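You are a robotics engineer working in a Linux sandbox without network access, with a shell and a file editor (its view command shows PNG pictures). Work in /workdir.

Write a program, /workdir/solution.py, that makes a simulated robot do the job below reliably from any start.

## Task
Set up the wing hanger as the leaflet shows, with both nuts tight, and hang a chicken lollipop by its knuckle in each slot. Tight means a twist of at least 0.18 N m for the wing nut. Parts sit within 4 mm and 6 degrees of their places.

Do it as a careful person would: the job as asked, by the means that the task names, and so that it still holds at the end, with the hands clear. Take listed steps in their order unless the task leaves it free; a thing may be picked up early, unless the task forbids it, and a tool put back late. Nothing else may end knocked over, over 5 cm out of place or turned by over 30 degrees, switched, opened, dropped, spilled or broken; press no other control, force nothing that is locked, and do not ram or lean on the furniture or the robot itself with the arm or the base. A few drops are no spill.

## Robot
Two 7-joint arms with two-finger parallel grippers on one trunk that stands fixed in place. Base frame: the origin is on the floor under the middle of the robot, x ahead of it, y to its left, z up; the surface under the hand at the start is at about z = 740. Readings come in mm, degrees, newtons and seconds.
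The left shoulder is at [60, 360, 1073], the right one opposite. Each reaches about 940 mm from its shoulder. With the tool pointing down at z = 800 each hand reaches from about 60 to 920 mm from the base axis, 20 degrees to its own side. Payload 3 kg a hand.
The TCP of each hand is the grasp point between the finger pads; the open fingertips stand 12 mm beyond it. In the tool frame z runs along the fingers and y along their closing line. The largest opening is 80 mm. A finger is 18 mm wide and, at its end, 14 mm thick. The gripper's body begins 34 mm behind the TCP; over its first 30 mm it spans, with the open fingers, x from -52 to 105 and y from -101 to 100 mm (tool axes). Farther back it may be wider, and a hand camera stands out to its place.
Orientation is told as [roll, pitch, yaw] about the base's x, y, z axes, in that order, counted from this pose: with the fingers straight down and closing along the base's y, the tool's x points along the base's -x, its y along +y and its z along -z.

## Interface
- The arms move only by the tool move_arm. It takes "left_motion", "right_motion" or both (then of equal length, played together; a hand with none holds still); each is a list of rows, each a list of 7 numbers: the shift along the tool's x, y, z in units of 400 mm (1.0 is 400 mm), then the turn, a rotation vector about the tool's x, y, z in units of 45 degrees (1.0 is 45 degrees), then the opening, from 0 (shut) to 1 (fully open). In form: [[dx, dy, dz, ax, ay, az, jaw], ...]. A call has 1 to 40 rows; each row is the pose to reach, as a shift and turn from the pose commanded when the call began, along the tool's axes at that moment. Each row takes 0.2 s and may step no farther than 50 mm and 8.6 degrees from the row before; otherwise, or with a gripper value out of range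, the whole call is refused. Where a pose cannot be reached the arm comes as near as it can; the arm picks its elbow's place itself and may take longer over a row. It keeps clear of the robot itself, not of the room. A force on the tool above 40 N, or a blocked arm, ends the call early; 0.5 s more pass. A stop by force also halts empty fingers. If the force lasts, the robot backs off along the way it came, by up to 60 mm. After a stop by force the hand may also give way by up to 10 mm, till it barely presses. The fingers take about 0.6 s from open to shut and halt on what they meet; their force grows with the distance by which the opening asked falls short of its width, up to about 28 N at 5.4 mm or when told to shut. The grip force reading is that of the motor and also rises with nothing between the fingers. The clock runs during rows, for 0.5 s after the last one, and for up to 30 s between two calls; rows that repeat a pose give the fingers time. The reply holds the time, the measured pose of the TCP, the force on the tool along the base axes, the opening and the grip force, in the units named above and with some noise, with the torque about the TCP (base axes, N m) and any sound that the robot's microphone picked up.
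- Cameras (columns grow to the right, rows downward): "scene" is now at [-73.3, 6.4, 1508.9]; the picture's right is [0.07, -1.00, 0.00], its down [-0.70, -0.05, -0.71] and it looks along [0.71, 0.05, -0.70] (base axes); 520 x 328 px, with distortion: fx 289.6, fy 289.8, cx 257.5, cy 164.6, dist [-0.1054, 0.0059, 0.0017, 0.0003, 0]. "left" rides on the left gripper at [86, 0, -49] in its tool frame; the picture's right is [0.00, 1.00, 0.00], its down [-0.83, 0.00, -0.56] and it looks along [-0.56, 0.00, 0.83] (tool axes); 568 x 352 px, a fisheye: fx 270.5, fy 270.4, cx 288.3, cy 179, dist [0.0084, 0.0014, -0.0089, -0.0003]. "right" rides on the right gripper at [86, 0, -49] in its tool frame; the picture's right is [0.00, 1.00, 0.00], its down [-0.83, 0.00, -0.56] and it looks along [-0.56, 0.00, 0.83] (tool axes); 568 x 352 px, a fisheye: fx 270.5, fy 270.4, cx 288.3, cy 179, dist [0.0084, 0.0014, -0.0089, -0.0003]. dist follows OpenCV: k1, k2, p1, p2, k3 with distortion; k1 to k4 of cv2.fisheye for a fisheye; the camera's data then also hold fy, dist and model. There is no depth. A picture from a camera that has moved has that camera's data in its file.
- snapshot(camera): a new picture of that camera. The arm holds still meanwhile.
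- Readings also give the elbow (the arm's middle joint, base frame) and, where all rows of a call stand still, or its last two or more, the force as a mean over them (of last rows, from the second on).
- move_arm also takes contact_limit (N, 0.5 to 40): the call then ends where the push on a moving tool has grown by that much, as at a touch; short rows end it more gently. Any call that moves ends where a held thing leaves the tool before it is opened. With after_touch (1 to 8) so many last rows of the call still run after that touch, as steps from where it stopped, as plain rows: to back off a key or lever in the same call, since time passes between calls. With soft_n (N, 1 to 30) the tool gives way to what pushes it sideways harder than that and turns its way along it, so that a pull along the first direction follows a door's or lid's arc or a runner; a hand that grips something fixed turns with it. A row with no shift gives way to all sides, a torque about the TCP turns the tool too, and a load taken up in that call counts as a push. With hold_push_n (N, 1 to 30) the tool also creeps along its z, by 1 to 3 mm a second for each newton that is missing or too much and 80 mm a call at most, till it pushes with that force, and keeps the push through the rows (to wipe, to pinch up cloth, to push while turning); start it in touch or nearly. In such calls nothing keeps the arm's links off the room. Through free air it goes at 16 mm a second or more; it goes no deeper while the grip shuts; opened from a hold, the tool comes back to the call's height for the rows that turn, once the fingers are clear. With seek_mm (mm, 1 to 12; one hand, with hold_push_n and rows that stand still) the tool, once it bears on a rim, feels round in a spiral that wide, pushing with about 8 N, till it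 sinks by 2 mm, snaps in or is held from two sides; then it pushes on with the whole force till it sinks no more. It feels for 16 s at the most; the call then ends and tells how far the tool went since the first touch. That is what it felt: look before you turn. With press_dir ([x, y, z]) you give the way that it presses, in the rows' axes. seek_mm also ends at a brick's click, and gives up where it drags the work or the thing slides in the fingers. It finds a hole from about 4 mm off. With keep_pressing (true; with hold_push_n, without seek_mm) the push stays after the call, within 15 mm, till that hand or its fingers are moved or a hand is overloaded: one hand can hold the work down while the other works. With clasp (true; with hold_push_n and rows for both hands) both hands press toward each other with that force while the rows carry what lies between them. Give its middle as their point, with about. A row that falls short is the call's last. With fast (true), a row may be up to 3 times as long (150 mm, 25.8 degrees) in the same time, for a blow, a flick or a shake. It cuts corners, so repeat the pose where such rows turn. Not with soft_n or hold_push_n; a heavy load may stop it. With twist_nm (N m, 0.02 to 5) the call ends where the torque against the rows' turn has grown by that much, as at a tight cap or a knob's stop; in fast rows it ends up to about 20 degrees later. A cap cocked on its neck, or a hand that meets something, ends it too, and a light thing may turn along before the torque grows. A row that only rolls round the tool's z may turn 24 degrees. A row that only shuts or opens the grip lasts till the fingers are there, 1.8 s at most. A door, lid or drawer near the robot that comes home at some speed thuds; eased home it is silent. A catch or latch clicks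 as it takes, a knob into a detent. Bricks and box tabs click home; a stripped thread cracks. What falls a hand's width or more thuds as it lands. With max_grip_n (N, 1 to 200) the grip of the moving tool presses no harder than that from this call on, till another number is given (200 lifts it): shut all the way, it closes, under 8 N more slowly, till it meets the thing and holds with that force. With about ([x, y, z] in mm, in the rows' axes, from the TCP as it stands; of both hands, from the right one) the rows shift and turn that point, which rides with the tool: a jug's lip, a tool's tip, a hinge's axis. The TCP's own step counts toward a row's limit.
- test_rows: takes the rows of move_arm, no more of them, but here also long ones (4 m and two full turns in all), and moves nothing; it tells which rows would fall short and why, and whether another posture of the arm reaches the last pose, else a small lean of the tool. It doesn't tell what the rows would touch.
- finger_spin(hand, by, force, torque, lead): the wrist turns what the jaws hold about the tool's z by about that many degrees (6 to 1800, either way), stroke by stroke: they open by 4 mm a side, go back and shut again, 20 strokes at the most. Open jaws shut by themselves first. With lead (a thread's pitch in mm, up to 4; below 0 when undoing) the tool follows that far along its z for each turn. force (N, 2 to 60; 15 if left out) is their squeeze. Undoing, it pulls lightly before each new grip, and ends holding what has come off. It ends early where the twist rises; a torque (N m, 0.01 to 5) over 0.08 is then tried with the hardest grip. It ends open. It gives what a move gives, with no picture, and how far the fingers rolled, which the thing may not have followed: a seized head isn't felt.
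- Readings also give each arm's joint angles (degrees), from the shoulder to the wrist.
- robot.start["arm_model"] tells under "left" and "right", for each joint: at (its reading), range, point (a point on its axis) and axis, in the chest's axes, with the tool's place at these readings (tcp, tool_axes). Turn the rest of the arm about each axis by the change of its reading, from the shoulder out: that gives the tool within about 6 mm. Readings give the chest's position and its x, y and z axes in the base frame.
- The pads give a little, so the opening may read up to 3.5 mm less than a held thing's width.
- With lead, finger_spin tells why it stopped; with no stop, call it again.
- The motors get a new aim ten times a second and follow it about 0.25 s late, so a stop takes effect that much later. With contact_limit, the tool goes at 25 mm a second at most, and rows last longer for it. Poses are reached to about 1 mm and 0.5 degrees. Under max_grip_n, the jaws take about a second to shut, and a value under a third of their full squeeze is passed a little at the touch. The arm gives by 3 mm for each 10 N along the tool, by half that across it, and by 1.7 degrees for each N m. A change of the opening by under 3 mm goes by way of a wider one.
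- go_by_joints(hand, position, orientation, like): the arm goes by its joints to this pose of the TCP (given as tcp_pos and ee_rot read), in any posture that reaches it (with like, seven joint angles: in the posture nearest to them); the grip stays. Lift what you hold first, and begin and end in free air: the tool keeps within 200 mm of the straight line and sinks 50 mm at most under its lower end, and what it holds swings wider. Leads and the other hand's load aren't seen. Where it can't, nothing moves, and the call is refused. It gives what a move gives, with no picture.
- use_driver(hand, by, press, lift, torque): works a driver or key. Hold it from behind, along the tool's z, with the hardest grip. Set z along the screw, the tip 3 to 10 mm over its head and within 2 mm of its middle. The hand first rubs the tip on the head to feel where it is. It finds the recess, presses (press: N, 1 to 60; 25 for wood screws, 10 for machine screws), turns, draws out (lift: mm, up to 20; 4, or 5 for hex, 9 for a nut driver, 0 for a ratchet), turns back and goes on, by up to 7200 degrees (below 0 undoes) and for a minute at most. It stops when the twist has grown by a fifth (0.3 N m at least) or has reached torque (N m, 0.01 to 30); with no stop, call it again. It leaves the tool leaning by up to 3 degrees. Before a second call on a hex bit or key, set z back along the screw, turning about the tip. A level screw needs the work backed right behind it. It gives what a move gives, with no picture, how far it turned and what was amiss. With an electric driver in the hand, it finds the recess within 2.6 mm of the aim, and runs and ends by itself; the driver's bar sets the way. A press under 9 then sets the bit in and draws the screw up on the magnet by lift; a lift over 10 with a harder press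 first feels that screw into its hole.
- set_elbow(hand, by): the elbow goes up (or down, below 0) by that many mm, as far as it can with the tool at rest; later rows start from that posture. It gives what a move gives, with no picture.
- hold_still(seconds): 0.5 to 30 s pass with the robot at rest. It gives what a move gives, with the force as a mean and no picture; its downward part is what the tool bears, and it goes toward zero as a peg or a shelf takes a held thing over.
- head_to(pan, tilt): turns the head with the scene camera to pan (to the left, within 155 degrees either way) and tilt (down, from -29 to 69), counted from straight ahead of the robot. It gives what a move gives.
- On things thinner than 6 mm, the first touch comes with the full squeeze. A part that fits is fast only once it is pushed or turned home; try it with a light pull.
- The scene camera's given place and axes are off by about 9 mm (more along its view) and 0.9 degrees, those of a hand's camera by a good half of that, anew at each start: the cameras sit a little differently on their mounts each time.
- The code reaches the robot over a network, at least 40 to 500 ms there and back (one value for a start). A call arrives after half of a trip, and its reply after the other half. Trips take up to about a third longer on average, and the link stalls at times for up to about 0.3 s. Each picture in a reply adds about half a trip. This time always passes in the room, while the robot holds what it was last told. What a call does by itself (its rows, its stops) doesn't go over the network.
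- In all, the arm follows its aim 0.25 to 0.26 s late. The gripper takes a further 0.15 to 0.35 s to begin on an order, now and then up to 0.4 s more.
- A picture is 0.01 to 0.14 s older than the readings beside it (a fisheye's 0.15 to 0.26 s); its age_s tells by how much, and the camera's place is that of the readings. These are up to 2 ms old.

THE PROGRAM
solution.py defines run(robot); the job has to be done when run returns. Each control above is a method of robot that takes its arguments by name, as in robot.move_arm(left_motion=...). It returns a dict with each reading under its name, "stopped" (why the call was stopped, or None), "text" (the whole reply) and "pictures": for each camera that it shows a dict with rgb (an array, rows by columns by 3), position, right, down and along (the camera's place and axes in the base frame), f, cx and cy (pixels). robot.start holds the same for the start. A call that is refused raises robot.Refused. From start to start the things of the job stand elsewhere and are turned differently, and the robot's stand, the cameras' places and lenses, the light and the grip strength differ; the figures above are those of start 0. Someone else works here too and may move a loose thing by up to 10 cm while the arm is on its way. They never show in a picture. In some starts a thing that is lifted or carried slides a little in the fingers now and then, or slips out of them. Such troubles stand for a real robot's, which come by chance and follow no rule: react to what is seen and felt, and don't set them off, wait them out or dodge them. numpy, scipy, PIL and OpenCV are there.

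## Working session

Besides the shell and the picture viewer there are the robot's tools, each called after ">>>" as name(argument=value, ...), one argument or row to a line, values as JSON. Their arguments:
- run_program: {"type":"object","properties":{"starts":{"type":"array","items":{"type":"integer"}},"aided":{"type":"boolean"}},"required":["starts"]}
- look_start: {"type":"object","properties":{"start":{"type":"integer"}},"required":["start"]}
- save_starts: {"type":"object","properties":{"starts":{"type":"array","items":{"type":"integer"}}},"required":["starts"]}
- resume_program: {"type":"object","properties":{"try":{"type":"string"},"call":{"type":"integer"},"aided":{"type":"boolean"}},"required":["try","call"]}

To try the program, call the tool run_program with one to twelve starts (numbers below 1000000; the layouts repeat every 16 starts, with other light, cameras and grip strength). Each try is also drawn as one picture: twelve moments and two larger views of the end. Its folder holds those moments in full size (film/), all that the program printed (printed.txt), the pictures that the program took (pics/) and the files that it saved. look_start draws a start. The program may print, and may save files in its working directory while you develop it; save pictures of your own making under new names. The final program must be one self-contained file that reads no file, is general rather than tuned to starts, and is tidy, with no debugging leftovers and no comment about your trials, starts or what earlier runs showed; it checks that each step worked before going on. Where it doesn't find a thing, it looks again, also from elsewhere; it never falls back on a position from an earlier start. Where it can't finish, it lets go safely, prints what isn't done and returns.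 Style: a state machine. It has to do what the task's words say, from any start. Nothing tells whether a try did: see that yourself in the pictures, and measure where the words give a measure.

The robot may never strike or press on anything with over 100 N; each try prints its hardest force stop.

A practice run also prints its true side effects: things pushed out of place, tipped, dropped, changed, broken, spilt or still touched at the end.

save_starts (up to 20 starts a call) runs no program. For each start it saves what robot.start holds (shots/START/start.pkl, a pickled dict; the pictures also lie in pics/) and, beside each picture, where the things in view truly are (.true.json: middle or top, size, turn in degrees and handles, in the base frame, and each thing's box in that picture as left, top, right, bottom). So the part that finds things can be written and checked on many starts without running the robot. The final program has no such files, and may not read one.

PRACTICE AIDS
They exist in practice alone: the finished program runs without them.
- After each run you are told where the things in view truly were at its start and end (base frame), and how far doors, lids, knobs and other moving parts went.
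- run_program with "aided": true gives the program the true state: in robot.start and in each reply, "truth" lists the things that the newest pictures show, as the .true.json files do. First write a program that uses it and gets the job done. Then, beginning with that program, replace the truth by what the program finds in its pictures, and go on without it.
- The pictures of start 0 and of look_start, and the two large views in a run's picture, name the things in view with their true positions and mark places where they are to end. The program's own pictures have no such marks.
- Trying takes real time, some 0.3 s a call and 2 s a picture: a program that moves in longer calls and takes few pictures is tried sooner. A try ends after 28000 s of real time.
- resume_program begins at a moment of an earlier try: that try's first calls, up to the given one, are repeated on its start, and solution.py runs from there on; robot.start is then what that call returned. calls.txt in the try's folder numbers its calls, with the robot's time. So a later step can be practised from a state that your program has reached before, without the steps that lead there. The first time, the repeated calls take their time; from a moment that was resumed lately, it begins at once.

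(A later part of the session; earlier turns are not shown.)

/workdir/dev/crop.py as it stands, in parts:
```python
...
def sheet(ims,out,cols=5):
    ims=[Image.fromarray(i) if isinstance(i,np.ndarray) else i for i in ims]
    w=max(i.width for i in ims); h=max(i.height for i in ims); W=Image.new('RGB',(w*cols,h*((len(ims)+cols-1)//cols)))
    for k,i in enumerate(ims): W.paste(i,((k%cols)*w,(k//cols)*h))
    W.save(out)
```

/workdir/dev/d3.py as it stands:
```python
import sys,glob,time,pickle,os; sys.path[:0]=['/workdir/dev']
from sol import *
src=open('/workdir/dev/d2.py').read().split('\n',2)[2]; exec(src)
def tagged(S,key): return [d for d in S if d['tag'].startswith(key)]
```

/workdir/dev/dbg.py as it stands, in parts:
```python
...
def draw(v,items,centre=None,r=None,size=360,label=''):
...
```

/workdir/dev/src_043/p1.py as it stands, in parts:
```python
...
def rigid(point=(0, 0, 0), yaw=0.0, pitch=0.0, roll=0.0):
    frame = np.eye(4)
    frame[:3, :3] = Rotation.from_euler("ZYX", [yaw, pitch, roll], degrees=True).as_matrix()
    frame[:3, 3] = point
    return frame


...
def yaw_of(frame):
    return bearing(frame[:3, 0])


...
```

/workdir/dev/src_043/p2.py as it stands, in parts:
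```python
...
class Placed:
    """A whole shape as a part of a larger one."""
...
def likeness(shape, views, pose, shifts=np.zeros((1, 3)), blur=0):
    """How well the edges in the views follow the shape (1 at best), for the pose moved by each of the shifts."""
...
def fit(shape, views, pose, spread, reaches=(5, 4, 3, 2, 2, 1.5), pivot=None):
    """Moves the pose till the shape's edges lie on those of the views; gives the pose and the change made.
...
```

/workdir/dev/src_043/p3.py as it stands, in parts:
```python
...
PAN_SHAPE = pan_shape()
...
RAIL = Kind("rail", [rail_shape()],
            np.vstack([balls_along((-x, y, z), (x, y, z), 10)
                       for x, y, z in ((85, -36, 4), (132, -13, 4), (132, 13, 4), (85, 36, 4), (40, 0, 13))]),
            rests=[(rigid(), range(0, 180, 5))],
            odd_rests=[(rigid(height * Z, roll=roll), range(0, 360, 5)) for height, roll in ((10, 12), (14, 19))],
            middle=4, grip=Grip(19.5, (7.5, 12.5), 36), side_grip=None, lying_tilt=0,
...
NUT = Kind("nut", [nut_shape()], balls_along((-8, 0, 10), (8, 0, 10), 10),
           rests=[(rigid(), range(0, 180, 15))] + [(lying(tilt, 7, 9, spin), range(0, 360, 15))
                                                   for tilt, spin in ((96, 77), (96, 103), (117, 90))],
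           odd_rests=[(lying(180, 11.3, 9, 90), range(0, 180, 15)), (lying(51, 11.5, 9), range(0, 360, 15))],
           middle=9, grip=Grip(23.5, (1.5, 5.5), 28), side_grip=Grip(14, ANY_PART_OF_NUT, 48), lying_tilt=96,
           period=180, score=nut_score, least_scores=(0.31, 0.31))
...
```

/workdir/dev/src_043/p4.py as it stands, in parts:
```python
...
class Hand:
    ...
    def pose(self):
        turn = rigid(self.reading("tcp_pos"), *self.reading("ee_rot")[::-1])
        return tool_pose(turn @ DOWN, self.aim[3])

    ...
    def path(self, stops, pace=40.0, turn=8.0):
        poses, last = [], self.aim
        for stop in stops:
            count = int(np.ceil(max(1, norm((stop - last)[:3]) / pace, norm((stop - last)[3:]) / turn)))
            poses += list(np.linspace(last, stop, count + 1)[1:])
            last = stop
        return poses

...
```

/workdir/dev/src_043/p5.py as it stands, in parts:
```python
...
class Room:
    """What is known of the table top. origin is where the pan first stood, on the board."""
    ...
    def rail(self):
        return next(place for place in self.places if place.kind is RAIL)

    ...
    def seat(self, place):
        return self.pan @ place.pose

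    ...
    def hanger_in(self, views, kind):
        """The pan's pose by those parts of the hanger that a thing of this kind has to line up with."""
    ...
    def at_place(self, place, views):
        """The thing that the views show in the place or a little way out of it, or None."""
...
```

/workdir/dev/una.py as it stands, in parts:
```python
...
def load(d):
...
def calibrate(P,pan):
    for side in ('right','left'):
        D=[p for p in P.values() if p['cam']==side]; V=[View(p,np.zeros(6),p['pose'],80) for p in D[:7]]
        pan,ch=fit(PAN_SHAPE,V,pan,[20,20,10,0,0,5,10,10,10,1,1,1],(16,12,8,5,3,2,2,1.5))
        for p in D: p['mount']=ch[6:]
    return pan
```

>>> run_program(
  starts=[112,114,117,124,126,127,116,122],
)

```text
start 112: the program ran to its end; ended at 1048 s after 693 calls; force stops 0; side effects: none; picture: runs/043_start112/film.png
truly, at the start (base frame, mm): hanger post middle [685.0, 275.0, 808.0], turned -90.0 degrees; hanger post middle [755.0, 275.0, 808.0], turned -90.0 degrees; slotted rail middle [580.0, 100.0, 761.0], turned -90.0 degrees; chicken lollipop middle [603.0, -252.0, 796.0], turned 78.0 degrees; chicken lollipop middle [629.0, -311.0, 792.0], turned 30.0 degrees; chicken lollipop middle [704.0, -250.0, 796.0], turned -90.0 degrees; chicken lollipop middle [735.0, -349.0, 782.0], turned -114.0 degrees; chicken lollipop middle [584.0, -121.0, 792.0], turned -141.0 degrees; chicken lollipop middle [637.0, -180.0, 796.0], turned -90.0 degrees; chicken lollipop middle [704.0, -180.0, 796.0], turned -90.0 degrees; chicken lollipop middle [775.0, -227.0, 796.0], turned -87.0 degrees; wing nut middle [542.0, 283.0, 760.0], turned -149.0 degrees; wing nut middle [615.0, 459.0, 747.0], turned 179.0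 degrees; steel dish middle [670.0, -215.0, 756.0], turned -90.0 degrees; yellow prep board middle [670.0, 60.0, 755.0], turned -90.0 degrees; drip pan middle [730.0, 60.0, 766.0], turned -90.0 degrees
truly, at the end (base frame, mm): hanger post middle [730.0, -64.0, 812.0], turned -93.0 degrees; hanger post middle [730.0, 186.0, 812.0], turned -93.0 degrees; slotted rail middle [730.0, 61.0, 865.0], turned -90.0 degrees; chicken lollipop middle [756.0, 38.0, 832.0], turned 92.0 degrees; chicken lollipop middle [703.0, -8.0, 832.0], turned 30.0 degrees; chicken lollipop middle [703.0, 85.0, 832.0], turned -91.0 degrees; chicken lollipop middle [703.0, 39.0, 832.0], turned -114.0 degrees; chicken lollipop middle [756.0, 129.0, 832.0], turned -141.0 degrees; chicken lollipop middle [756.0, 84.0, 832.0], turned -30.0 degrees; chicken lollipop middle [704.0, 131.0, 832.0], turned -120.0 degrees; chicken lollipop middle [756.0, -7.0, 832.0], turned -88.0 degrees; wing nut middle [730.0, -64.0, 868.0], turned -169.0 degrees; wing nut middle [730.0, 186.0, 868.0], turned -36.0 degrees
The hanger is set up and every slot holds a lollipop.

start 114: the program ran to its end; ended at 1221 s after 766 calls; force stops 0; side effects: none; picture: runs/043_start114/film.png
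truly, at the start (base frame, mm): hanger post middle [635.0, 175.0, 808.0], turned -90.0 degrees; hanger post middle [705.0, 175.0, 808.0], turned -90.0 degrees; slotted rail middle [522.0, -42.0, 761.0], turned 86.0 degrees; chicken lollipop middle [501.0, -444.0, 782.0], turned -100.0 degrees; chicken lollipop middle [605.0, -512.0, 754.0], turned -36.0 degrees; chicken lollipop middle [653.0, -350.0, 796.0], turned -90.0 degrees; chicken lollipop middle [902.0, -427.0, 754.0], turned -38.0 degrees; chicken lollipop middle [519.0, -280.0, 796.0], turned -90.0 degrees; chicken lollipop middle [586.0, -280.0, 796.0], turned -90.0 degrees; chicken lollipop middle [648.0, -222.0, 792.0], turned -172.0 degrees; chicken lollipop middle [706.0, -283.0, 796.0], turned 172.0 degrees; wing nut middle [514.0, 159.0, 760.0], turned -160.0 degrees; wing nut middle [461.0, 263.0, 760.0], turned 24.0 degrees; steel dish middle [620.0, -315.0, 756.0], turned -90.0 degrees; yellow prep board middle [620.0, -40.0, 755.0], turned -90.0 degrees; drip pan middle [680.0, -40.0, 766.0], turned -90.0 degrees
truly, at the end (base frame, mm): hanger post middle [680.0, -165.0, 812.0], turned -93.0 degrees; hanger post middle [680.0, 85.0, 812.0], turned -93.0 degrees; slotted rail middle [680.0, -39.0, 865.0], turned 91.0 degrees; chicken lollipop middle [653.0, 30.0, 832.0], turned -100.0 degrees; chicken lollipop middle [654.0, -62.0, 832.0], turned -122.0 degrees; chicken lollipop middle [705.0, 30.0, 832.0], turned -90.0 degrees; chicken lollipop middle [654.0, -108.0, 832.0], turned 158.0 degrees; chicken lollipop middle [707.0, -17.0, 832.0], turned -90.0 degrees; chicken lollipop middle [706.0, -63.0, 832.0], turned -89.0 degrees; chicken lollipop middle [653.0, -17.0, 832.0], turned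 159.0 degrees; chicken lollipop middle [706.0, -108.0, 832.0], turned 112.0 degrees; wing nut middle [680.0, -165.0, 868.0], turned -177.0 degrees; wing nut middle [680.0, 85.0, 868.0], turned -44.0 degrees; steel dish middle [620.0, -315.0, 756.0], turned -90.0 degrees
The hanger is set up and every slot holds a lollipop.

start 117: the program ran to its end; ended at 1158 s after 748 calls; force stops 0; side effects: none; picture: runs/043_start117/film.png
truly, at the start (base frame, mm): hanger post middle [535.0, 275.0, 808.0], turned -90.0 degrees; hanger post middle [605.0, 275.0, 808.0], turned -90.0 degrees; slotted rail middle [393.0, 52.0, 761.0], turned -109.0 degrees; chicken lollipop middle [421.0, -402.0, 754.0], turned 9.0 degrees; chicken lollipop middle [539.0, -345.0, 782.0], turned -106.0 degrees; chicken lollipop middle [581.0, -239.0, 796.0], turned 27.0 degrees; chicken lollipop middle [597.0, -311.0, 792.0], turned -63.0 degrees; chicken lollipop middle [407.0, -165.0, 796.0], turned -107.0 degrees; chicken lollipop middle [487.0, -180.0, 796.0], turned -90.0 degrees; chicken lollipop middle [554.0, -180.0, 796.0], turned -90.0 degrees; chicken lollipop middle [621.0, -180.0, 796.0], turned -90.0 degrees; wing nut middle [468.0, 302.0, 760.0], turned 73.0 degrees; wing nut middle [465.0, 392.0, 760.0], turned -55.0 degrees; drip pan middle [580.0, 60.0, 766.0], turned -90.0 degrees; yellow prep board middle [520.0, 60.0, 755.0], turned -90.0 degrees; steel dish middle [520.0, -215.0, 756.0], turned -90.0 degrees
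truly, at the end (base frame, mm): hanger post middle [580.0, -65.0, 812.0], turned -93.0 degrees; hanger post middle [580.0, 185.0, 812.0], turned -93.0 degrees; slotted rail middle [581.0, 60.0, 865.0], turned -90.0 degrees; chicken lollipop middle [554.0, -9.0, 832.0], turned 145.0 degrees; chicken lollipop middle [555.0, 37.0, 832.0], turned -106.0 degrees; chicken lollipop middle [555.0, 128.0, 832.0], turned 42.0 degrees; chicken lollipop middle [555.0, 82.0, 832.0], turned -63.0 degrees; chicken lollipop middle [607.0, 82.0, 832.0], turned -107.0 degrees; chicken lollipop middle [607.0, 129.0, 832.0], turned -90.0 degrees; chicken lollipop middle [607.0, -9.0, 832.0], turned 0.0 degrees; chicken lollipop middle [607.0, 36.0, 832.0], turned -30.0 degrees; wing nut middle [581.0, -65.0, 868.0], turned -60.0 degrees; wing nut middle [580.0, 185.0, 868.0], turned -42.0 degrees; steel dish middle [520.0, -215.0, 756.0], turned -90.0 degrees; yellow drumette middle [670.0, -449.0, 759.0], turned -2.0 degrees; brown drumette middle [670.0, -388.0, 758.0], turned -176.0 degrees
the right post: the pictures of the drip pan do not agree
The hanger is set up and every slot holds a lollipop.

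start 124: the program ran to its end; ended at 1593 s after 1001 calls; force stops 0; side effects: none; picture: runs/043_start124/film.png
truly, at the start (base frame, mm): hanger post middle [535.0, 225.0, 808.0], turned -90.0 degrees; hanger post middle [605.0, 225.0, 808.0], turned -90.0 degrees; slotted rail middle [430.0, 50.0, 761.0], turned -90.0 degrees; chicken lollipop middle [428.0, -282.0, 796.0], turned 95.0 degrees; chicken lollipop middle [487.0, -300.0, 796.0], turned -90.0 degrees; chicken lollipop middle [554.0, -300.0, 796.0], turned -90.0 degrees; chicken lollipop middle [544.0, -427.0, 754.0], turned -159.0 degrees; chicken lollipop middle [397.0, -146.0, 792.0], turned -119.0 degrees; chicken lollipop middle [475.0, -149.0, 792.0], turned -49.0 degrees; chicken lollipop middle [541.0, -247.0, 796.0], turned -17.0 degrees; chicken lollipop middle [633.0, -248.0, 796.0], turned -167.0 degrees; wing nut middle [388.0, 258.0, 760.0], turned -74.0 degrees; wing nut middle [350.0, 362.0, 750.0], turned 124.0 degrees; steel dish middle [520.0, -265.0, 756.0], turned -90.0 degrees; leaflet middle [812.0, 99.0, 873.0], turned -93.0 degrees; drip pan middle [580.0, 10.0, 766.0], turned -90.0 degrees
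truly, at the end (base frame, mm): hanger post middle [579.0, -115.0, 812.0], turned -93.0 degrees; hanger post middle [581.0, 134.0, 812.0], turned -92.0 degrees; slotted rail middle [580.0, 10.0, 865.0], turned -90.0 degrees; chicken lollipop middle [554.0, 80.0, 832.0], turned 95.0 degrees; chicken lollipop middle [554.0, -13.0, 832.0], turned -91.0 degrees; chicken lollipop middle [554.0, 32.0, 832.0], turned -96.0 degrees; chicken lollipop middle [491.0, 29.0, 764.0], turned -123.0 degrees; chicken lollipop middle [606.0, 31.0, 832.0], turned -119.0 degrees; chicken lollipop middle [607.0, 79.0, 832.0], turned -64.0 degrees; chicken lollipop middle [606.0, -13.0, 832.0], turned 73.0 degrees; chicken lollipop middle [606.0, -60.0, 832.0], turned 177.0 degrees; wing nut middle [579.0, -115.0, 868.0], turned -66.0 degrees; wing nut middle [581.0, 134.0, 868.0], turned 139.0 degrees; steel dish middle [520.0, -265.0, 756.0], turned -90.0 degrees; yellow drumette middle [670.0, -499.0, 759.0], turned -2.0 degrees; brown drumette middle [670.0, -438.0, 758.0], turned -176.0 degrees
the lollipop in near slot 4: the right arm stopped: stopped in row 5 (right hand): the held thing left the tool; the commanded pose is now the measured one
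the lollipop in near slot 4: the lollipop is not where it was seen
the lollipop in near slot 4: the lollipop is not where it was seen
the lollipop in near slot 4: looking behind the hanger for a lollipop
the lollipop in near slot 4: no lollipop is to be found within reach
the lollipop in near slot 4: no lollipop is to be found within reach
the lollipop in near slot 4: no lollipop is to be found within reach
Not done: the lollipop in near slot 4

start 126: the program ran to its end; ended at 1228 s after 776 calls; force stops 0; side effects: none; picture: runs/043_start126/film.png
truly, at the start (base frame, mm): hanger post middle [635.0, 225.0, 808.0], turned -90.0 degrees; hanger post middle [705.0, 225.0, 808.0], turned -90.0 degrees; slotted rail middle [530.0, 50.0, 761.0], turned -90.0 degrees; chicken lollipop middle [503.0, -295.0, 796.0], turned 85.0 degrees; chicken lollipop middle [561.0, -367.0, 792.0], turned -112.0 degrees; chicken lollipop middle [667.0, -394.0, 782.0], turned -155.0 degrees; chicken lollipop middle [749.0, -358.0, 792.0], turned -34.0 degrees; chicken lollipop middle [512.0, -170.0, 792.0], turned -100.0 degrees; chicken lollipop middle [600.0, -272.0, 796.0], turned -178.0 degrees; chicken lollipop middle [654.0, -230.0, 796.0], turned -90.0 degrees; chicken lollipop middle [866.0, -235.0, 754.0], turned 93.0 degrees; wing nut middle [443.0, 223.0, 747.0], turned 89.0 degrees; wing nut middle [461.0, 373.0, 760.0], turned 110.0 degrees; steel dish middle [620.0, -265.0, 756.0], turned -90.0 degrees; brown drumette middle [770.0, -438.0, 758.0], turned -176.0 degrees; yellow drumette middle [770.0, -499.0, 759.0], turned -2.0 degrees
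truly, at the end (base frame, mm): hanger post middle [680.0, -115.0, 812.0], turned -93.0 degrees; hanger post middle [679.0, 136.0, 812.0], turned -92.0 degrees; slotted rail middle [679.0, 11.0, 865.0], turned -89.0 degrees; chicken lollipop middle [706.0, -13.0, 832.0], turned 86.0 degrees; chicken lollipop middle [653.0, 80.0, 832.0], turned -111.0 degrees; chicken lollipop middle [653.0, 33.0, 832.0], turned -154.0 degrees; chicken lollipop middle [654.0, -12.0, 832.0], turned -34.0 degrees; chicken lollipop middle [705.0, 80.0, 832.0], turned -101.0 degrees; chicken lollipop middle [705.0, 34.0, 832.0], turned -141.0 degrees; chicken lollipop middle [706.0, -57.0, 832.0], turned -134.0 degrees; chicken lollipop middle [654.0, -59.0, 832.0], turned -11.0 degrees; wing nut middle [679.0, 136.0, 868.0], turned -41.0 degrees; wing nut middle [680.0, -115.0, 868.0], turned 121.0 degrees; steel dish middle [620.0, -265.0, 756.0], turned -90.0 degrees
the right post: the post slipped out
the left wing nut: the left arm stopped: stopped in row 6 (left hand): the held thing left the tool; the commanded pose is now the measured one
the lollipop in far slot 2: the lollipop slipped out
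The hanger is set up and every slot holds a lollipop.

start 127: the program ran to its end; ended at 1136 s after 769 calls; force stops 0; side effects: none; picture: runs/043_start127/film.png
truly, at the start (base frame, mm): hanger post middle [635.0, 325.0, 808.0], turned -90.0 degrees; hanger post middle [705.0, 325.0, 808.0], turned -90.0 degrees; slotted rail middle [534.0, 246.0, 761.0], turned -99.0 degrees; chicken lollipop middle [520.0, -200.0, 796.0], turned -90.0 degrees; chicken lollipop middle [587.0, -200.0, 796.0], turned -90.0 degrees; chicken lollipop middle [654.0, -200.0, 796.0], turned -90.0 degrees; chicken lollipop middle [872.0, -184.0, 754.0], turned -79.0 degrees; chicken lollipop middle [516.0, -110.0, 796.0], turned 95.0 degrees; chicken lollipop middle [618.0, -68.0, 792.0], turned 81.0 degrees; chicken lollipop middle [654.0, -130.0, 796.0], turned -90.0 degrees; chicken lollipop middle [721.0, -130.0, 796.0], turned -90.0 degrees; wing nut middle [488.0, 427.0, 760.0], turned 32.0 degrees; wing nut middle [544.0, 506.0, 747.0], turned 174.0 degrees; steel dish middle [620.0, -165.0, 756.0], turned -90.0 degrees; yellow prep board middle [620.0, 110.0, 755.0], turned -90.0 degrees; brown drumette middle [770.0, -338.0, 758.0], turned -176.0 degrees
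truly, at the end (base frame, mm): hanger post middle [680.0, -15.0, 812.0], turned -93.0 degrees; hanger post middle [681.0, 235.0, 812.0], turned -92.0 degrees; slotted rail middle [682.0, 111.0, 865.0], turned 90.0 degrees; chicken lollipop middle [709.0, 87.0, 832.0], turned -90.0 degrees; chicken lollipop middle [655.0, 134.0, 832.0], turned -76.0 degrees; chicken lollipop middle [656.0, 181.0, 832.0], turned -91.0 degrees; chicken lollipop middle [655.0, 42.0, 832.0], turned -56.0 degrees; chicken lollipop middle [708.0, 180.0, 832.0], turned 95.0 degrees; chicken lollipop middle [707.0, 43.0, 832.0], turned 36.0 degrees; chicken lollipop middle [708.0, 135.0, 832.0], turned -150.0 degrees; chicken lollipop middle [655.0, 89.0, 832.0], turned -31.0 degrees; wing nut middle [680.0, -15.0, 868.0], turned -51.0 degrees; wing nut middle [681.0, 235.0, 868.0], turned -30.0 degrees; steel dish middle [620.0, -165.0, 756.0], turned -90.0 degrees
the lollipop in far slot 1: the left arm stopped: stopped in row 5 (left hand): the held thing left the tool; the commanded pose is now the measured one
The hanger is set up and every slot holds a lollipop.

start 116: the program ran to its end; ended at 1193 s after 761 calls; force stops 0; side effects: none; picture: runs/043_start116/film.png
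truly, at the start (base frame, mm): hanger post middle [685.0, 125.0, 808.0], turned -90.0 degrees; hanger post middle [755.0, 125.0, 808.0], turned -90.0 degrees; slotted rail middle [580.0, -50.0, 761.0], turned -90.0 degrees; chicken lollipop middle [575.0, -389.0, 796.0], turned 99.0 degrees; chicken lollipop middle [599.0, -555.0, 754.0], turned -5.0 degrees; chicken lollipop middle [716.0, -401.0, 796.0], turned 0.0 degrees; chicken lollipop middle [771.0, -400.0, 796.0], turned -90.0 degrees; chicken lollipop middle [490.0, -309.0, 782.0], turned 28.0 degrees; chicken lollipop middle [637.0, -330.0, 796.0], turned -90.0 degrees; chicken lollipop middle [704.0, -330.0, 796.0], turned -90.0 degrees; chicken lollipop middle [771.0, -330.0, 796.0], turned -90.0 degrees; wing nut middle [538.0, 131.0, 760.0], turned -65.0 degrees; wing nut middle [583.0, 172.0, 760.0], turned 145.0 degrees; steel dish middle [670.0, -365.0, 756.0], turned -90.0 degrees; yellow prep board middle [670.0, -90.0, 755.0], turned -90.0 degrees; drip pan middle [730.0, -90.0, 766.0], turned -90.0 degrees
truly, at the end (base frame, mm): hanger post middle [728.0, -216.0, 812.0], turned -93.0 degrees; hanger post middle [729.0, 33.0, 812.0], turned -91.0 degrees; slotted rail middle [729.0, -92.0, 865.0], turned -90.0 degrees; chicken lollipop middle [703.0, -22.0, 832.0], turned 100.0 degrees; chicken lollipop middle [702.0, -160.0, 832.0], turned -148.0 degrees; chicken lollipop middle [755.0, -115.0, 832.0], turned 15.0 degrees; chicken lollipop middle [756.0, -69.0, 832.0], turned -105.0 degrees; chicken lollipop middle [702.0, -68.0, 832.0], turned 28.0 degrees; chicken lollipop middle [755.0, -22.0, 832.0], turned -91.0 degrees; chicken lollipop middle [755.0, -160.0, 832.0], turned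 -135.0 degrees; chicken lollipop middle [702.0, -114.0, 832.0], turned -165.0 degrees; wing nut middle [728.0, -216.0, 868.0], turned -180.0 degrees; wing nut middle [729.0, 33.0, 868.0], turned -153.0 degrees; steel dish middle [670.0, -365.0, 756.0], turned -90.0 degrees
the right wing nut: it does not go into its place
the left wing nut: the fingers missed the nut's wings
the lollipop in near slot 3: the bone does not go into the slot
The hanger is set up and every slot holds a lollipop.

start 122: the program ran to its end; ended at 1877 s after 911 calls; force stops 0; side effects: none; picture: runs/043_start122/film.png
truly, at the start (base frame, mm): hanger post middle [535.0, 275.0, 808.0], turned -90.0 degrees; hanger post middle [605.0, 275.0, 808.0], turned -90.0 degrees; slotted rail middle [430.0, 100.0, 761.0], turned -90.0 degrees; chicken lollipop middle [412.0, -308.0, 792.0], turned 8.0 degrees; chicken lollipop middle [498.0, -310.0, 792.0], turned 12.0 degrees; chicken lollipop middle [588.0, -399.0, 754.0], turned 137.0 degrees; chicken lollipop middle [621.0, -250.0, 796.0], turned -90.0 degrees; chicken lollipop middle [420.0, -180.0, 796.0], turned -90.0 degrees; chicken lollipop middle [487.0, -180.0, 796.0], turned -90.0 degrees; chicken lollipop middle [559.0, -222.0, 796.0], turned 87.0 degrees; chicken lollipop middle [621.0, -180.0, 796.0], turned -90.0 degrees; wing nut middle [393.0, 307.0, 760.0], turned -79.0 degrees; wing nut middle [455.0, 339.0, 760.0], turned -159.0 degrees; drip pan middle [580.0, 60.0, 766.0], turned -90.0 degrees; yellow prep board middle [520.0, 60.0, 755.0], turned -90.0 degrees; brown drumette middle [670.0, -388.0, 758.0], turned -176.0 degrees
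truly, at the end (base frame, mm): hanger post middle [576.0, -62.0, 812.0], turned -91.0 degrees; hanger post middle [570.0, 188.0, 812.0], turned -89.0 degrees; slotted rail middle [573.0, 62.0, 865.0], turned -89.0 degrees; chicken lollipop middle [412.0, -308.0, 792.0], turned 8.0 degrees; chicken lollipop middle [498.0, -310.0, 792.0], turned 12.0 degrees; chicken lollipop middle [588.0, -399.0, 754.0], turned 137.0 degrees; chicken lollipop middle [446.0, 79.0, 792.0], turned -90.0 degrees; chicken lollipop middle [419.0, -180.0, 796.0], turned -90.0 degrees; chicken lollipop middle [486.0, -180.0, 796.0], turned -90.0 degrees; chicken lollipop middle [559.0, -222.0, 796.0], turned 87.0 degrees; chicken lollipop middle [410.0, 0.0, 792.0], turned 180.0 degrees; wing nut middle [576.0, -62.0, 868.0], turned -56.0 degrees; wing nut middle [577.0, 71.0, 760.0], turned 78.0 degrees; steel dish middle [520.0, -215.0, 756.0], turned -90.0 degrees; yellow drumette middle [670.0, -449.0, 759.0], turned -2.0 degrees; brown drumette middle [670.0, -388.0, 758.0], turned -176.0 degrees
the right post: the post slipped out
the right wing nut: the fingers missed the nut
the right wing nut: it is not in its place
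the right wing nut: the hanger has been moved
the right wing nut: it does not go into its place
the right wing nut: it does not go into its place
the right wing nut: it does not go into its place
the right wing nut: it does not go into its place
the right wing nut: it does not go into its place
the right wing nut: it does not go into its place
the right wing nut: the left arm stopped: stopped in row 5 (left hand): the held thing left the tool; the commanded pose is now the measured one
the right wing nut: the nut is not where it was seen
the right wing nut: the nut is not where it was seen
the left wing nut: the nut is not where it was seen
the left wing nut: looking behind the hanger for a nut
the left wing nut: no nut is to be found within reach
the left wing nut: no nut is to be found within reach
the left wing nut: no nut is to be found within reach
Not done: the right wing nut, the left wing nut, the lollipop in far slot 1, the lollipop in far slot 2, the lollipop in far slot 3, the lollipop in far slot 4, the lollipop in near slot 1, the lollipop in near slot 2, the lollipop in near slot 3, the lollipop in near slot 4
```

```bash
cd /workdir; cat dev/una.py; ls runs/043_start122; ls runs/043_start122/pics | wc -l; ls runs/043_start122/pics | head -130 | grep png | tr '\n' ' '; head -5 runs/043_start122/calls.txt; cat runs/043_start122/pics/$(ls runs/043_start122/pics | grep json | sed -n 20p)
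```

```text
"""Dev-only: rebuilds views from the pictures of an unaided try."""
import sys,json; sys.path[:0]=['/workdir/dev']
from d3 import *
def load(d):
    out={}
    for f in sorted(glob.glob(d+'/pics/*.png')):
        n=os.path.basename(f)[:-4]
        if n.startswith('000') or 'scene' in n: continue
        p=json.load(open(f[:-4]+'.json')); p['rgb']=np.array(Image.open(f).convert('RGB')); p['cam']=n[4:]
        C=np.eye(4); C[:3,:3]=np.array([p['right'],p['down'],p['along']]).T; C[:3,3]=p['position']
        M=np.eye(4); M[:3,:3]=np.array([[0,1,0],[-.829,0,-.559],[-.559,0,.829]]).T; M[:3,3]=(86,0,-49)
        p['pose']=tool_pose(C@inverse(M),0); p['gap']=80; out[int(n[:3])]=p
    return out
def calibrate(P,pan):
    for side in ('right','left'):
        D=[p for p in P.values() if p['cam']==side]; V=[View(p,np.zeros(6),p['pose'],80) for p in D[:7]]
        pan,ch=fit(PAN_SHAPE,V,pan,[20,20,10,0,0,5,10,10,10,1,1,1],(16,12,8,5,3,2,2,1.5))
        for p in D: p['mount']=ch[6:]
    return pan
calls.txt
film
film.png
pics
printed.txt
solution.py
402
000_left.png 000_right.png 000_scene.png 011_scene.png 016_right.png 019_right.png 023_right.png 026_right.png 029_right.png 031_right.png 036_right.png 047_left.png 049_left.png 053_left.png 056_left.png 060_left.png 062_left.png 066_left.png 073_left.png 075_left.png 078_left.png 080_left.png 083_left.png 086_left.png 093_right.png 096_right.png 099_right.png 103_right.png 105_right.png 108_right.png 111_right.png 113_right.png 119_left.png 121_left.png 123_left.png 141_left.png 143_left.png 146_left.png 148_left.png 151_left.png 162_left.png 168_left.png 171_left.png 173_left.png 175_left.png 177_left.png 179_left.png 185_left.png 199_left.png 209_left.png 211_left.png 216_left.png 219_left.png 223_left.png 240_left.png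 242_left.png 244_left.png 248_left.png 252_left.png 266_left.png 356_left.png 358_left.png 370_right.png 373_right.png 379_left.png 1 1.4 s move_arm
2 2.5 s move_arm
3 4.6 s move_arm
4 6.7 s move_arm
5 8.0 s move_arm
{"position": [437.3, 234.1, 992.3], "right": [0.0023, 1.0, -0.0001], "down": [0.8259, -0.0019, 0.5638], "along": [0.5638, -0.0014, -0.8259], "f": 270.5, "cx": 288.3, "cy": 179.0, "fy": 270.4, "dist": [0.0084, 0.0014, -0.0089, -0.0003], "model": "fisheye", "age_s": 0.203}
```

```bash
cd /workdir; ls runs/043_start122/pics | grep png | sed -n 62,90p | tr '\n' ' '; cat dev/d2.py | head -40; python3 - <<'E'
from PIL import Image
d='/workdir/runs/043_start122/pics/'
N=['240_left','266_left','356_left','358_left']
W=Image.new('RGB',(1136,704))
for i,n in enumerate(N): W.paste(Image.open(d+n+'.png').convert('RGB'),(568*(i%2),352*(i//2)))
W.save('/tmp/m.png')
E
```

```text
358_left.png 370_right.png 373_right.png 379_left.png 381_left.png 384_left.png 397_left.png 410_left.png 412_left.png 414_left.png 424_left.png 436_left.png 449_left.png 470_left.png 472_left.png 474_left.png 487_left.png 500_left.png 513_left.png 534_left.png 536_left.png 538_left.png 553_left.png 555_left.png 558_left.png 561_left.png 566_left.png 568_left.png 570_left.png import sys,glob,time,pickle,os; sys.path[:0]=["/workdir/dev"]
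from sol import *
from rec import shots
from PIL import Image, ImageDraw
np.set_printoptions(precision=1,suppress=True,linewidth=200)
def sheet(ims,out,cols=5):
    ims=[Image.fromarray(i) if isinstance(i,np.ndarray) else i for i in ims]
    w=max(i.width for i in ims); h=max(i.height for i in ims); W=Image.new('RGB',(w*cols,h*((len(ims)+cols-1)//cols)))
    for k,i in enumerate(ims): W.paste(i,((k%cols)*w,(k//cols)*h))
    W.save('/workdir/v/'+out)
def mk(d): return View(d) if d['cam']=='scene' else View(d,d['mount'],d['pose'],d['gap'])
def draw(v,items=(),centre=None,r=None,size=360,label=''):
    if centre is None: M=np.array([[-1.,0,v.size[0]-1],[0,-1,v.size[1]-1]])*size/360; wh=tuple((v.size*size/360).astype(int))
    else:
        u=v.project(np.array(centre[:3],float)); k=size/2/(r*v.focal[0]/np.linalg.norm(np.array(centre[:3])-v.eye))
        M=np.array([[-k,0,size/2+u[0]*k],[0,-k,size/2+u[1]*k]]); wh=(size,size)
    if not v.fisheye: M=-M; M[:,2]+=wh
    im=Image.fromarray(cv2.warpAffine(np.clip(v.rgb*1.25,0,255).astype(np.uint8),M,wh,flags=cv2.INTER_CUBIC)); D=ImageDraw.Draw(im)
    for (shape,pose),col in zip(items,[(0,255,0),(255,0,255),(0,255,255),(0,0,255)]*19):
        if pose is None: continue
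        p,uv,n,s=contour(shape,v,pose)
        for q in uv@M[:,:2].T+M[:,2]: D.ellipse([q[0]-.7,q[1]-.7,q[0]+.7,q[1]+.7],fill=col)
    D.text((2,2),label,fill=(255,255,0)); return im
def tr(d,name,near=None):
    o=[t for t in d['truth'] if name in t['name']]
    if near is None: return o
    return min(o,key=lambda t:np.linalg.norm(np.array(t['centre'])[:len(near)]-near)) if o else None
def panof(S): return np.mean([t['centre'] for t in tr(S[0],'hanger post')],0)+[10,-215,-58]
def runs(p): return sorted(glob.glob('/workdir/runs/%s_*'%p))
def pairs(S,key):
    D=[d for d in S if d['tag'].startswith(key)]; return list(zip(D[::2],D[1::2]))
def scatter(pts,label,size=400):
    im=Image.new('RGB',(size,size),'white'); D=ImageDraw.Draw(im); X=np.array([p[:2] for p in pts],float); lo,hi=X.min(0),X.max(0)
    f=lambda p:(30+(p[0]-lo[0])/(hi[0]-lo[0])*(size-45),size-25-(p[1]-lo[1])/(hi[1]-lo[1])*(size-45))
    for k in range(6):
        v=lo+(hi-lo)*k/5; x,y=f(v); D.line([x,15,x,size-20],fill='#eee'); D.line([25,y,size,y],fill='#eee'); D.text((x-10,size-15),'%.2f'%v[0],fill='black'); D.text((0,y-5),'%.2f'%v[1],fill='black')
    for p in pts: x,y=f(p); D.ellipse([x-2,y-2,x+2,y+2],fill=p[2])
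    D.text((40,2),label,fill='black'); return im
```

View /tmp/m.png

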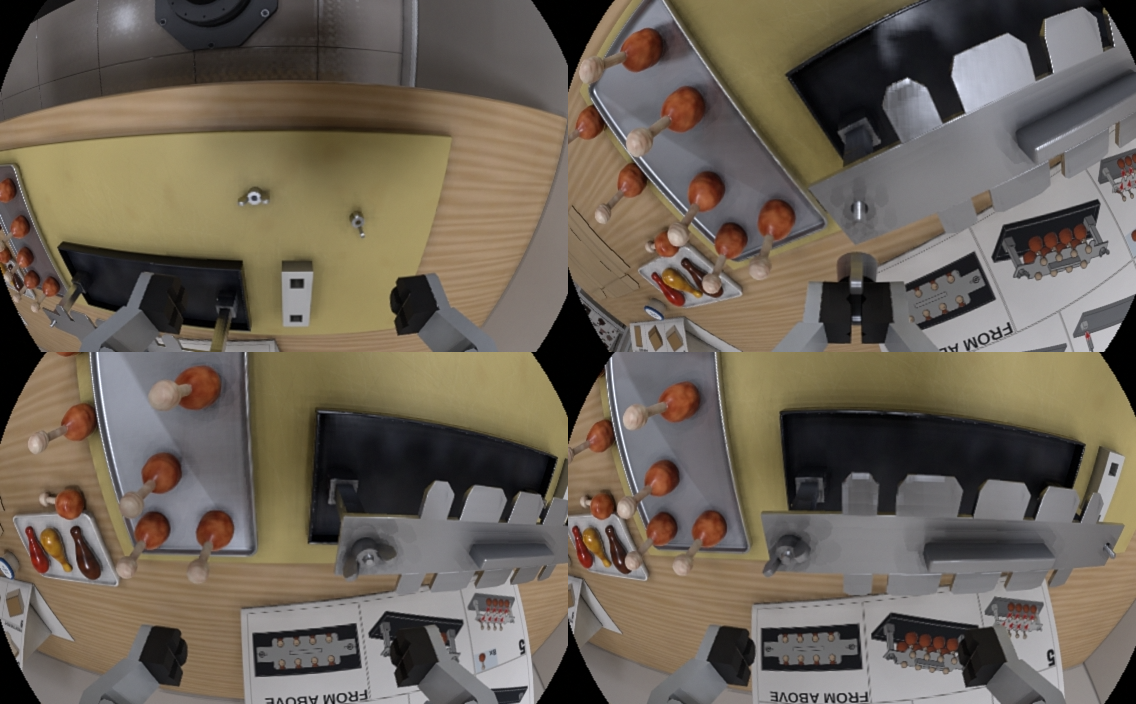

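```bash
cd /workdir; cat > /tmp/t.py <<'E'
import sys; sys.path[:0]=['/workdir/dev']
from una import *
P=load('/workdir/runs/043_start122'); pan=calibrate(P,rigid((580,60,750))); print(pan[:3,3],yaw_of(pan),P[16]['mount'],P[47]['mount'])
pickle.dump((P,pan),open('/tmp/p122.pkl','wb'))
r=Room(); r.origin=r.pan=pan
for p in r.places[:3]: p.filled=True
RS=[Placed(RAIL.shape,r.rail.pose)]
ims=[]
for ks in ((209,211),(266,),(356,358),(397,),(410,412),(424,),(436,)):
    V=[mk(P[k]) for k in ks]; r.pan=pan
    q=r.hanger_in(V,NUT); a,_=fit(PAN_SHAPE,V,q,[8,8,0,0,0,3],(12,8,5,3,2,2)); b,_=fit(RS,V,a,[8,8,0,0,0,3],(8,5,3,2,2))
    print(ks,(q-pan)[:2,3],'%.1f'%yaw_of(q),'%.2f'%likeness(RS+PAN_SHAPE,V,q)[0],'| pan',(a-pan)[:2,3],'%.1f %.2f'%(yaw_of(a),likeness(PAN_SHAPE,V,a)[0]),'| rail',(b-pan)[:2,3],'%.1f %.2f'%(yaw_of(b),likeness(RS,V,b)[0]),P[ks[0]]['pose'])
    if ks[0]==356:
        for nm,x in(('q',q),('b',b)):
            r.pan=x; t=r.at_place(r.places[3],V); print(nm,None if t is None else (t.pose[:3,3]-r.seat(r.places[3])[:3,3],likeness(NUT.shape,V,t.pose)))
        ims+=[draw(v,[(RS+PAN_SHAPE,q)]) for v in V]
sheet(ims,'a.png',2)
E
python3 /tmp/t.py; sed -n 262,358p runs/043_start122/calls.txt | awk '{printf "%s:%s ",$1,$2}'
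```

```text
[581.2  59.9 751. ] 0.08919800277847258 [ 7.1  4.  -7.9  0.3 -0.3  0.2] [ 0.4 -3.5  6.1  0.2 -0.2 -0.1]
(209, 211) [ 0.2 -0.9] 0.0 0.42 | pan [-0.   0.1] -0.0 0.38 | rail [ 0.9 -1.1] 0.0 0.51 [562.8  18.5 942.9  -0.2  -0.5  -0.1]
(266,) [-0.7 -0.5] 0.6 0.44 | pan [-1.   0.1] 0.2 0.41 | rail [-0.1 -0.6] 0.4 0.52 [582.4 -68.1 916.9 -29.3  -0.4   0.1]
(356, 358) [-1.6  2.6] 0.2 0.28 | pan [-2.4  2.2] -1.9 0.36 | rail [-4.4  2.2] -0.7 0.52 [ 563.8 -107.9  942.9    0.1   -0.5    0. ]
q None
b (array([-1.1,  0. ,  0.3]), array([0.3]))
(397,) [-4.5  1.9] -0.9 0.42 | pan [-8.3  2.4] 0.7 0.37 | rail [-4.6  1.8] -0.9 0.46 [580.4 -63.  916.9 -29.   -0.2   0.3]
(410, 412) [-3.9  2.2] -1.3 0.61 | pan [-3.9  2.3] -1.4 0.61 | rail [-3.9  2.3] -1.4 0.00 [427.  157.2 864.5  -0.1  -0.5   0.3]
(424,) [-4.7  2.2] -0.8 0.44 | pan [-6.5  2.5] -0.2 0.40 | rail [-4.9  1.8] -0.7 0.46 [576.9 -64.5 917.  -29.3  -0.4   0.4]
(436,) [-1.7  1.9] -0.5 0.29 | pan [-4.1  2. ] 0.8 0.35 | rail [-5.2  1.6] -0.1 0.49 [576.7 -61.4 914.8 -30.2  -0.1   0.1]
262:399.5 263:402.0 264:403.4 265:405.5 266:406.9 267:409.4 268:411.0 269:413.1 270:414.5 271:417.0 272:418.9 273:421.0 274:422.4 275:424.9 276:426.4 277:428.7 278:430.0 279:432.6 280:434.1 281:436.3 282:437.6 283:440.2 284:441.9 285:443.6 286:444.8 287:445.9 288:447.1 289:448.2 290:449.4 291:450.5 292:451.6 293:452.8 294:453.9 295:455.1 296:456.2 297:457.4 298:458.5 299:459.7 300:460.9 301:462.0 302:463.3 303:464.4 304:465.6 305:466.7 306:467.9 307:469.0 308:470.2 309:471.3 310:472.4 311:473.8 312:475.1 313:476.2 314:477.9 315:480.1 316:480.1 317:481.5 318:481.6 319:482.7 320:483.7 321:484.8 322:486.6 323:487.8 324:489.6 325:490.8 326:492.9 327:494.5 328:496.2 329:496.3 330:497.3 331:498.7 332:498.7 333:509.8 334:511.3 335:512.4 336:513.9 337:516.6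 338:516.7 339:518.1 340:518.1 341:521.9 342:522.2 343:523.2 344:525.8 345:526.7 346:527.7 347:528.6 348:530.0 349:531.5 350:532.5 351:535.0 352:536.7 353:537.8 354:540.7 355:540.7 356:543.7 357:544.5 358:546.1 
```

View /workdir/v/a.png

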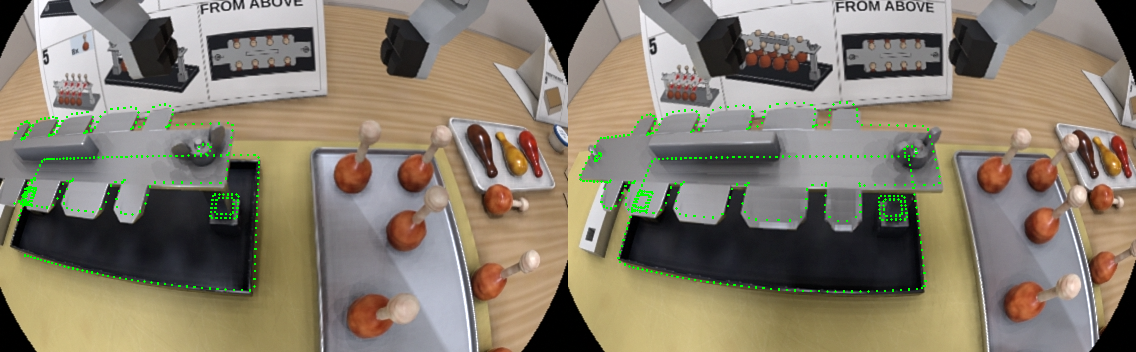

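```bash
cd /workdir; cat > /tmp/t2.py <<'E'
import sys; sys.path[:0]=['/workdir/dev']
from una import *
P=load('/workdir/runs/043_start124'); pan=calibrate(P,rigid((580,10,750))); print(pan[:3,3],yaw_of(pan))
pickle.dump((P,pan),open('/tmp/p124.pkl','wb'))
K=[k for k in P if 690<k<800]
for k in K: print(k,P[k]['cam'],P[k]['pose'])
E
python3 /tmp/t2.py
```

```text
[579.4   9.4 750.1] 0.054330499766842726
693 right [534.2 -52.7 940.5   0.1   0.1   0.2]
695 right [535.5  28.4 942.5   0.1   0.1   0.2]
698 right [ 530.8 -390.2  863.     0.     0.1    0.2]
700 right [ 531.3 -473.7  861.2    0.1    0.1    0.2]
704 right [ 537.5 -401.8  817.9  110.5   -0.6    0.2]
728 left [434.5  88.5 943.5   0.1   9.7  -0.1]
731 left [436.    3.8 937.3   0.1   9.8  -0.1]
738 right [ 365.2 -354.3  943.4   -0.1    9.8   -0.2]
740 right [ 363.9 -438.7  939.4   -0.1    9.8   -0.2]
743 right [ 584.5 -435.6  940.4    0.    -0.1    0. ]
745 right [ 585.3 -353.1  940.     0.    -0.1    0. ]
747 right [ 662.7 -458.5  862.4    0.    -0.1    0. ]
749 right [ 664.1 -540.4  860.6    0.    -0.1    0. ]
754 right [ 634.9 -542.1  939.8    0.    -0.1    0. ]
756 right [ 635.1 -458.4  940.6    0.    -0.1    0. ]
758 right [ 382.  -434.4  943.3   -0.1    9.7   -0.2]
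760 right [ 385.5 -517.8  942.6   -0.1    9.7   -0.2]
763 right [ 606.7 -518.1  942.2   -0.1   -0.3    0.1]
765 right [ 605.4 -433.8  940.5   -0.1   -0.3    0.1]
767 right [ 656.1 -466.9  862.2   -0.1   -0.2    0.1]
770 right [ 654.4 -550.8  863.6   -0.1   -0.2    0.1]
775 right [ 629.8 -537.8  940.2   -0.1   -0.3    0. ]
777 right [ 627.4 -455.4  942.    -0.1   -0.2    0.1]
779 right [ 429.4 -449.8  938.3   -0.1    9.8   -0. ]
781 right [ 430.1 -365.8  941.9   -0.1    9.8   -0. ]
783 right [ 652.7 -367.6  940.    -0.    -0.1   -0.1]
785 right [ 650.7 -448.7  941.3   -0.1   -0.1   -0.1]
789 right [ 429.6 -227.6  941.4   -0.1    9.8    0.1]
792 right [ 429.5 -146.3  941.1   -0.1    9.8    0.1]
794 right [ 649.9 -145.   940.2    0.    -0.2   -0.1]
796 right [ 651.7 -230.6  940.9    0.    -0.2   -0.1]
```

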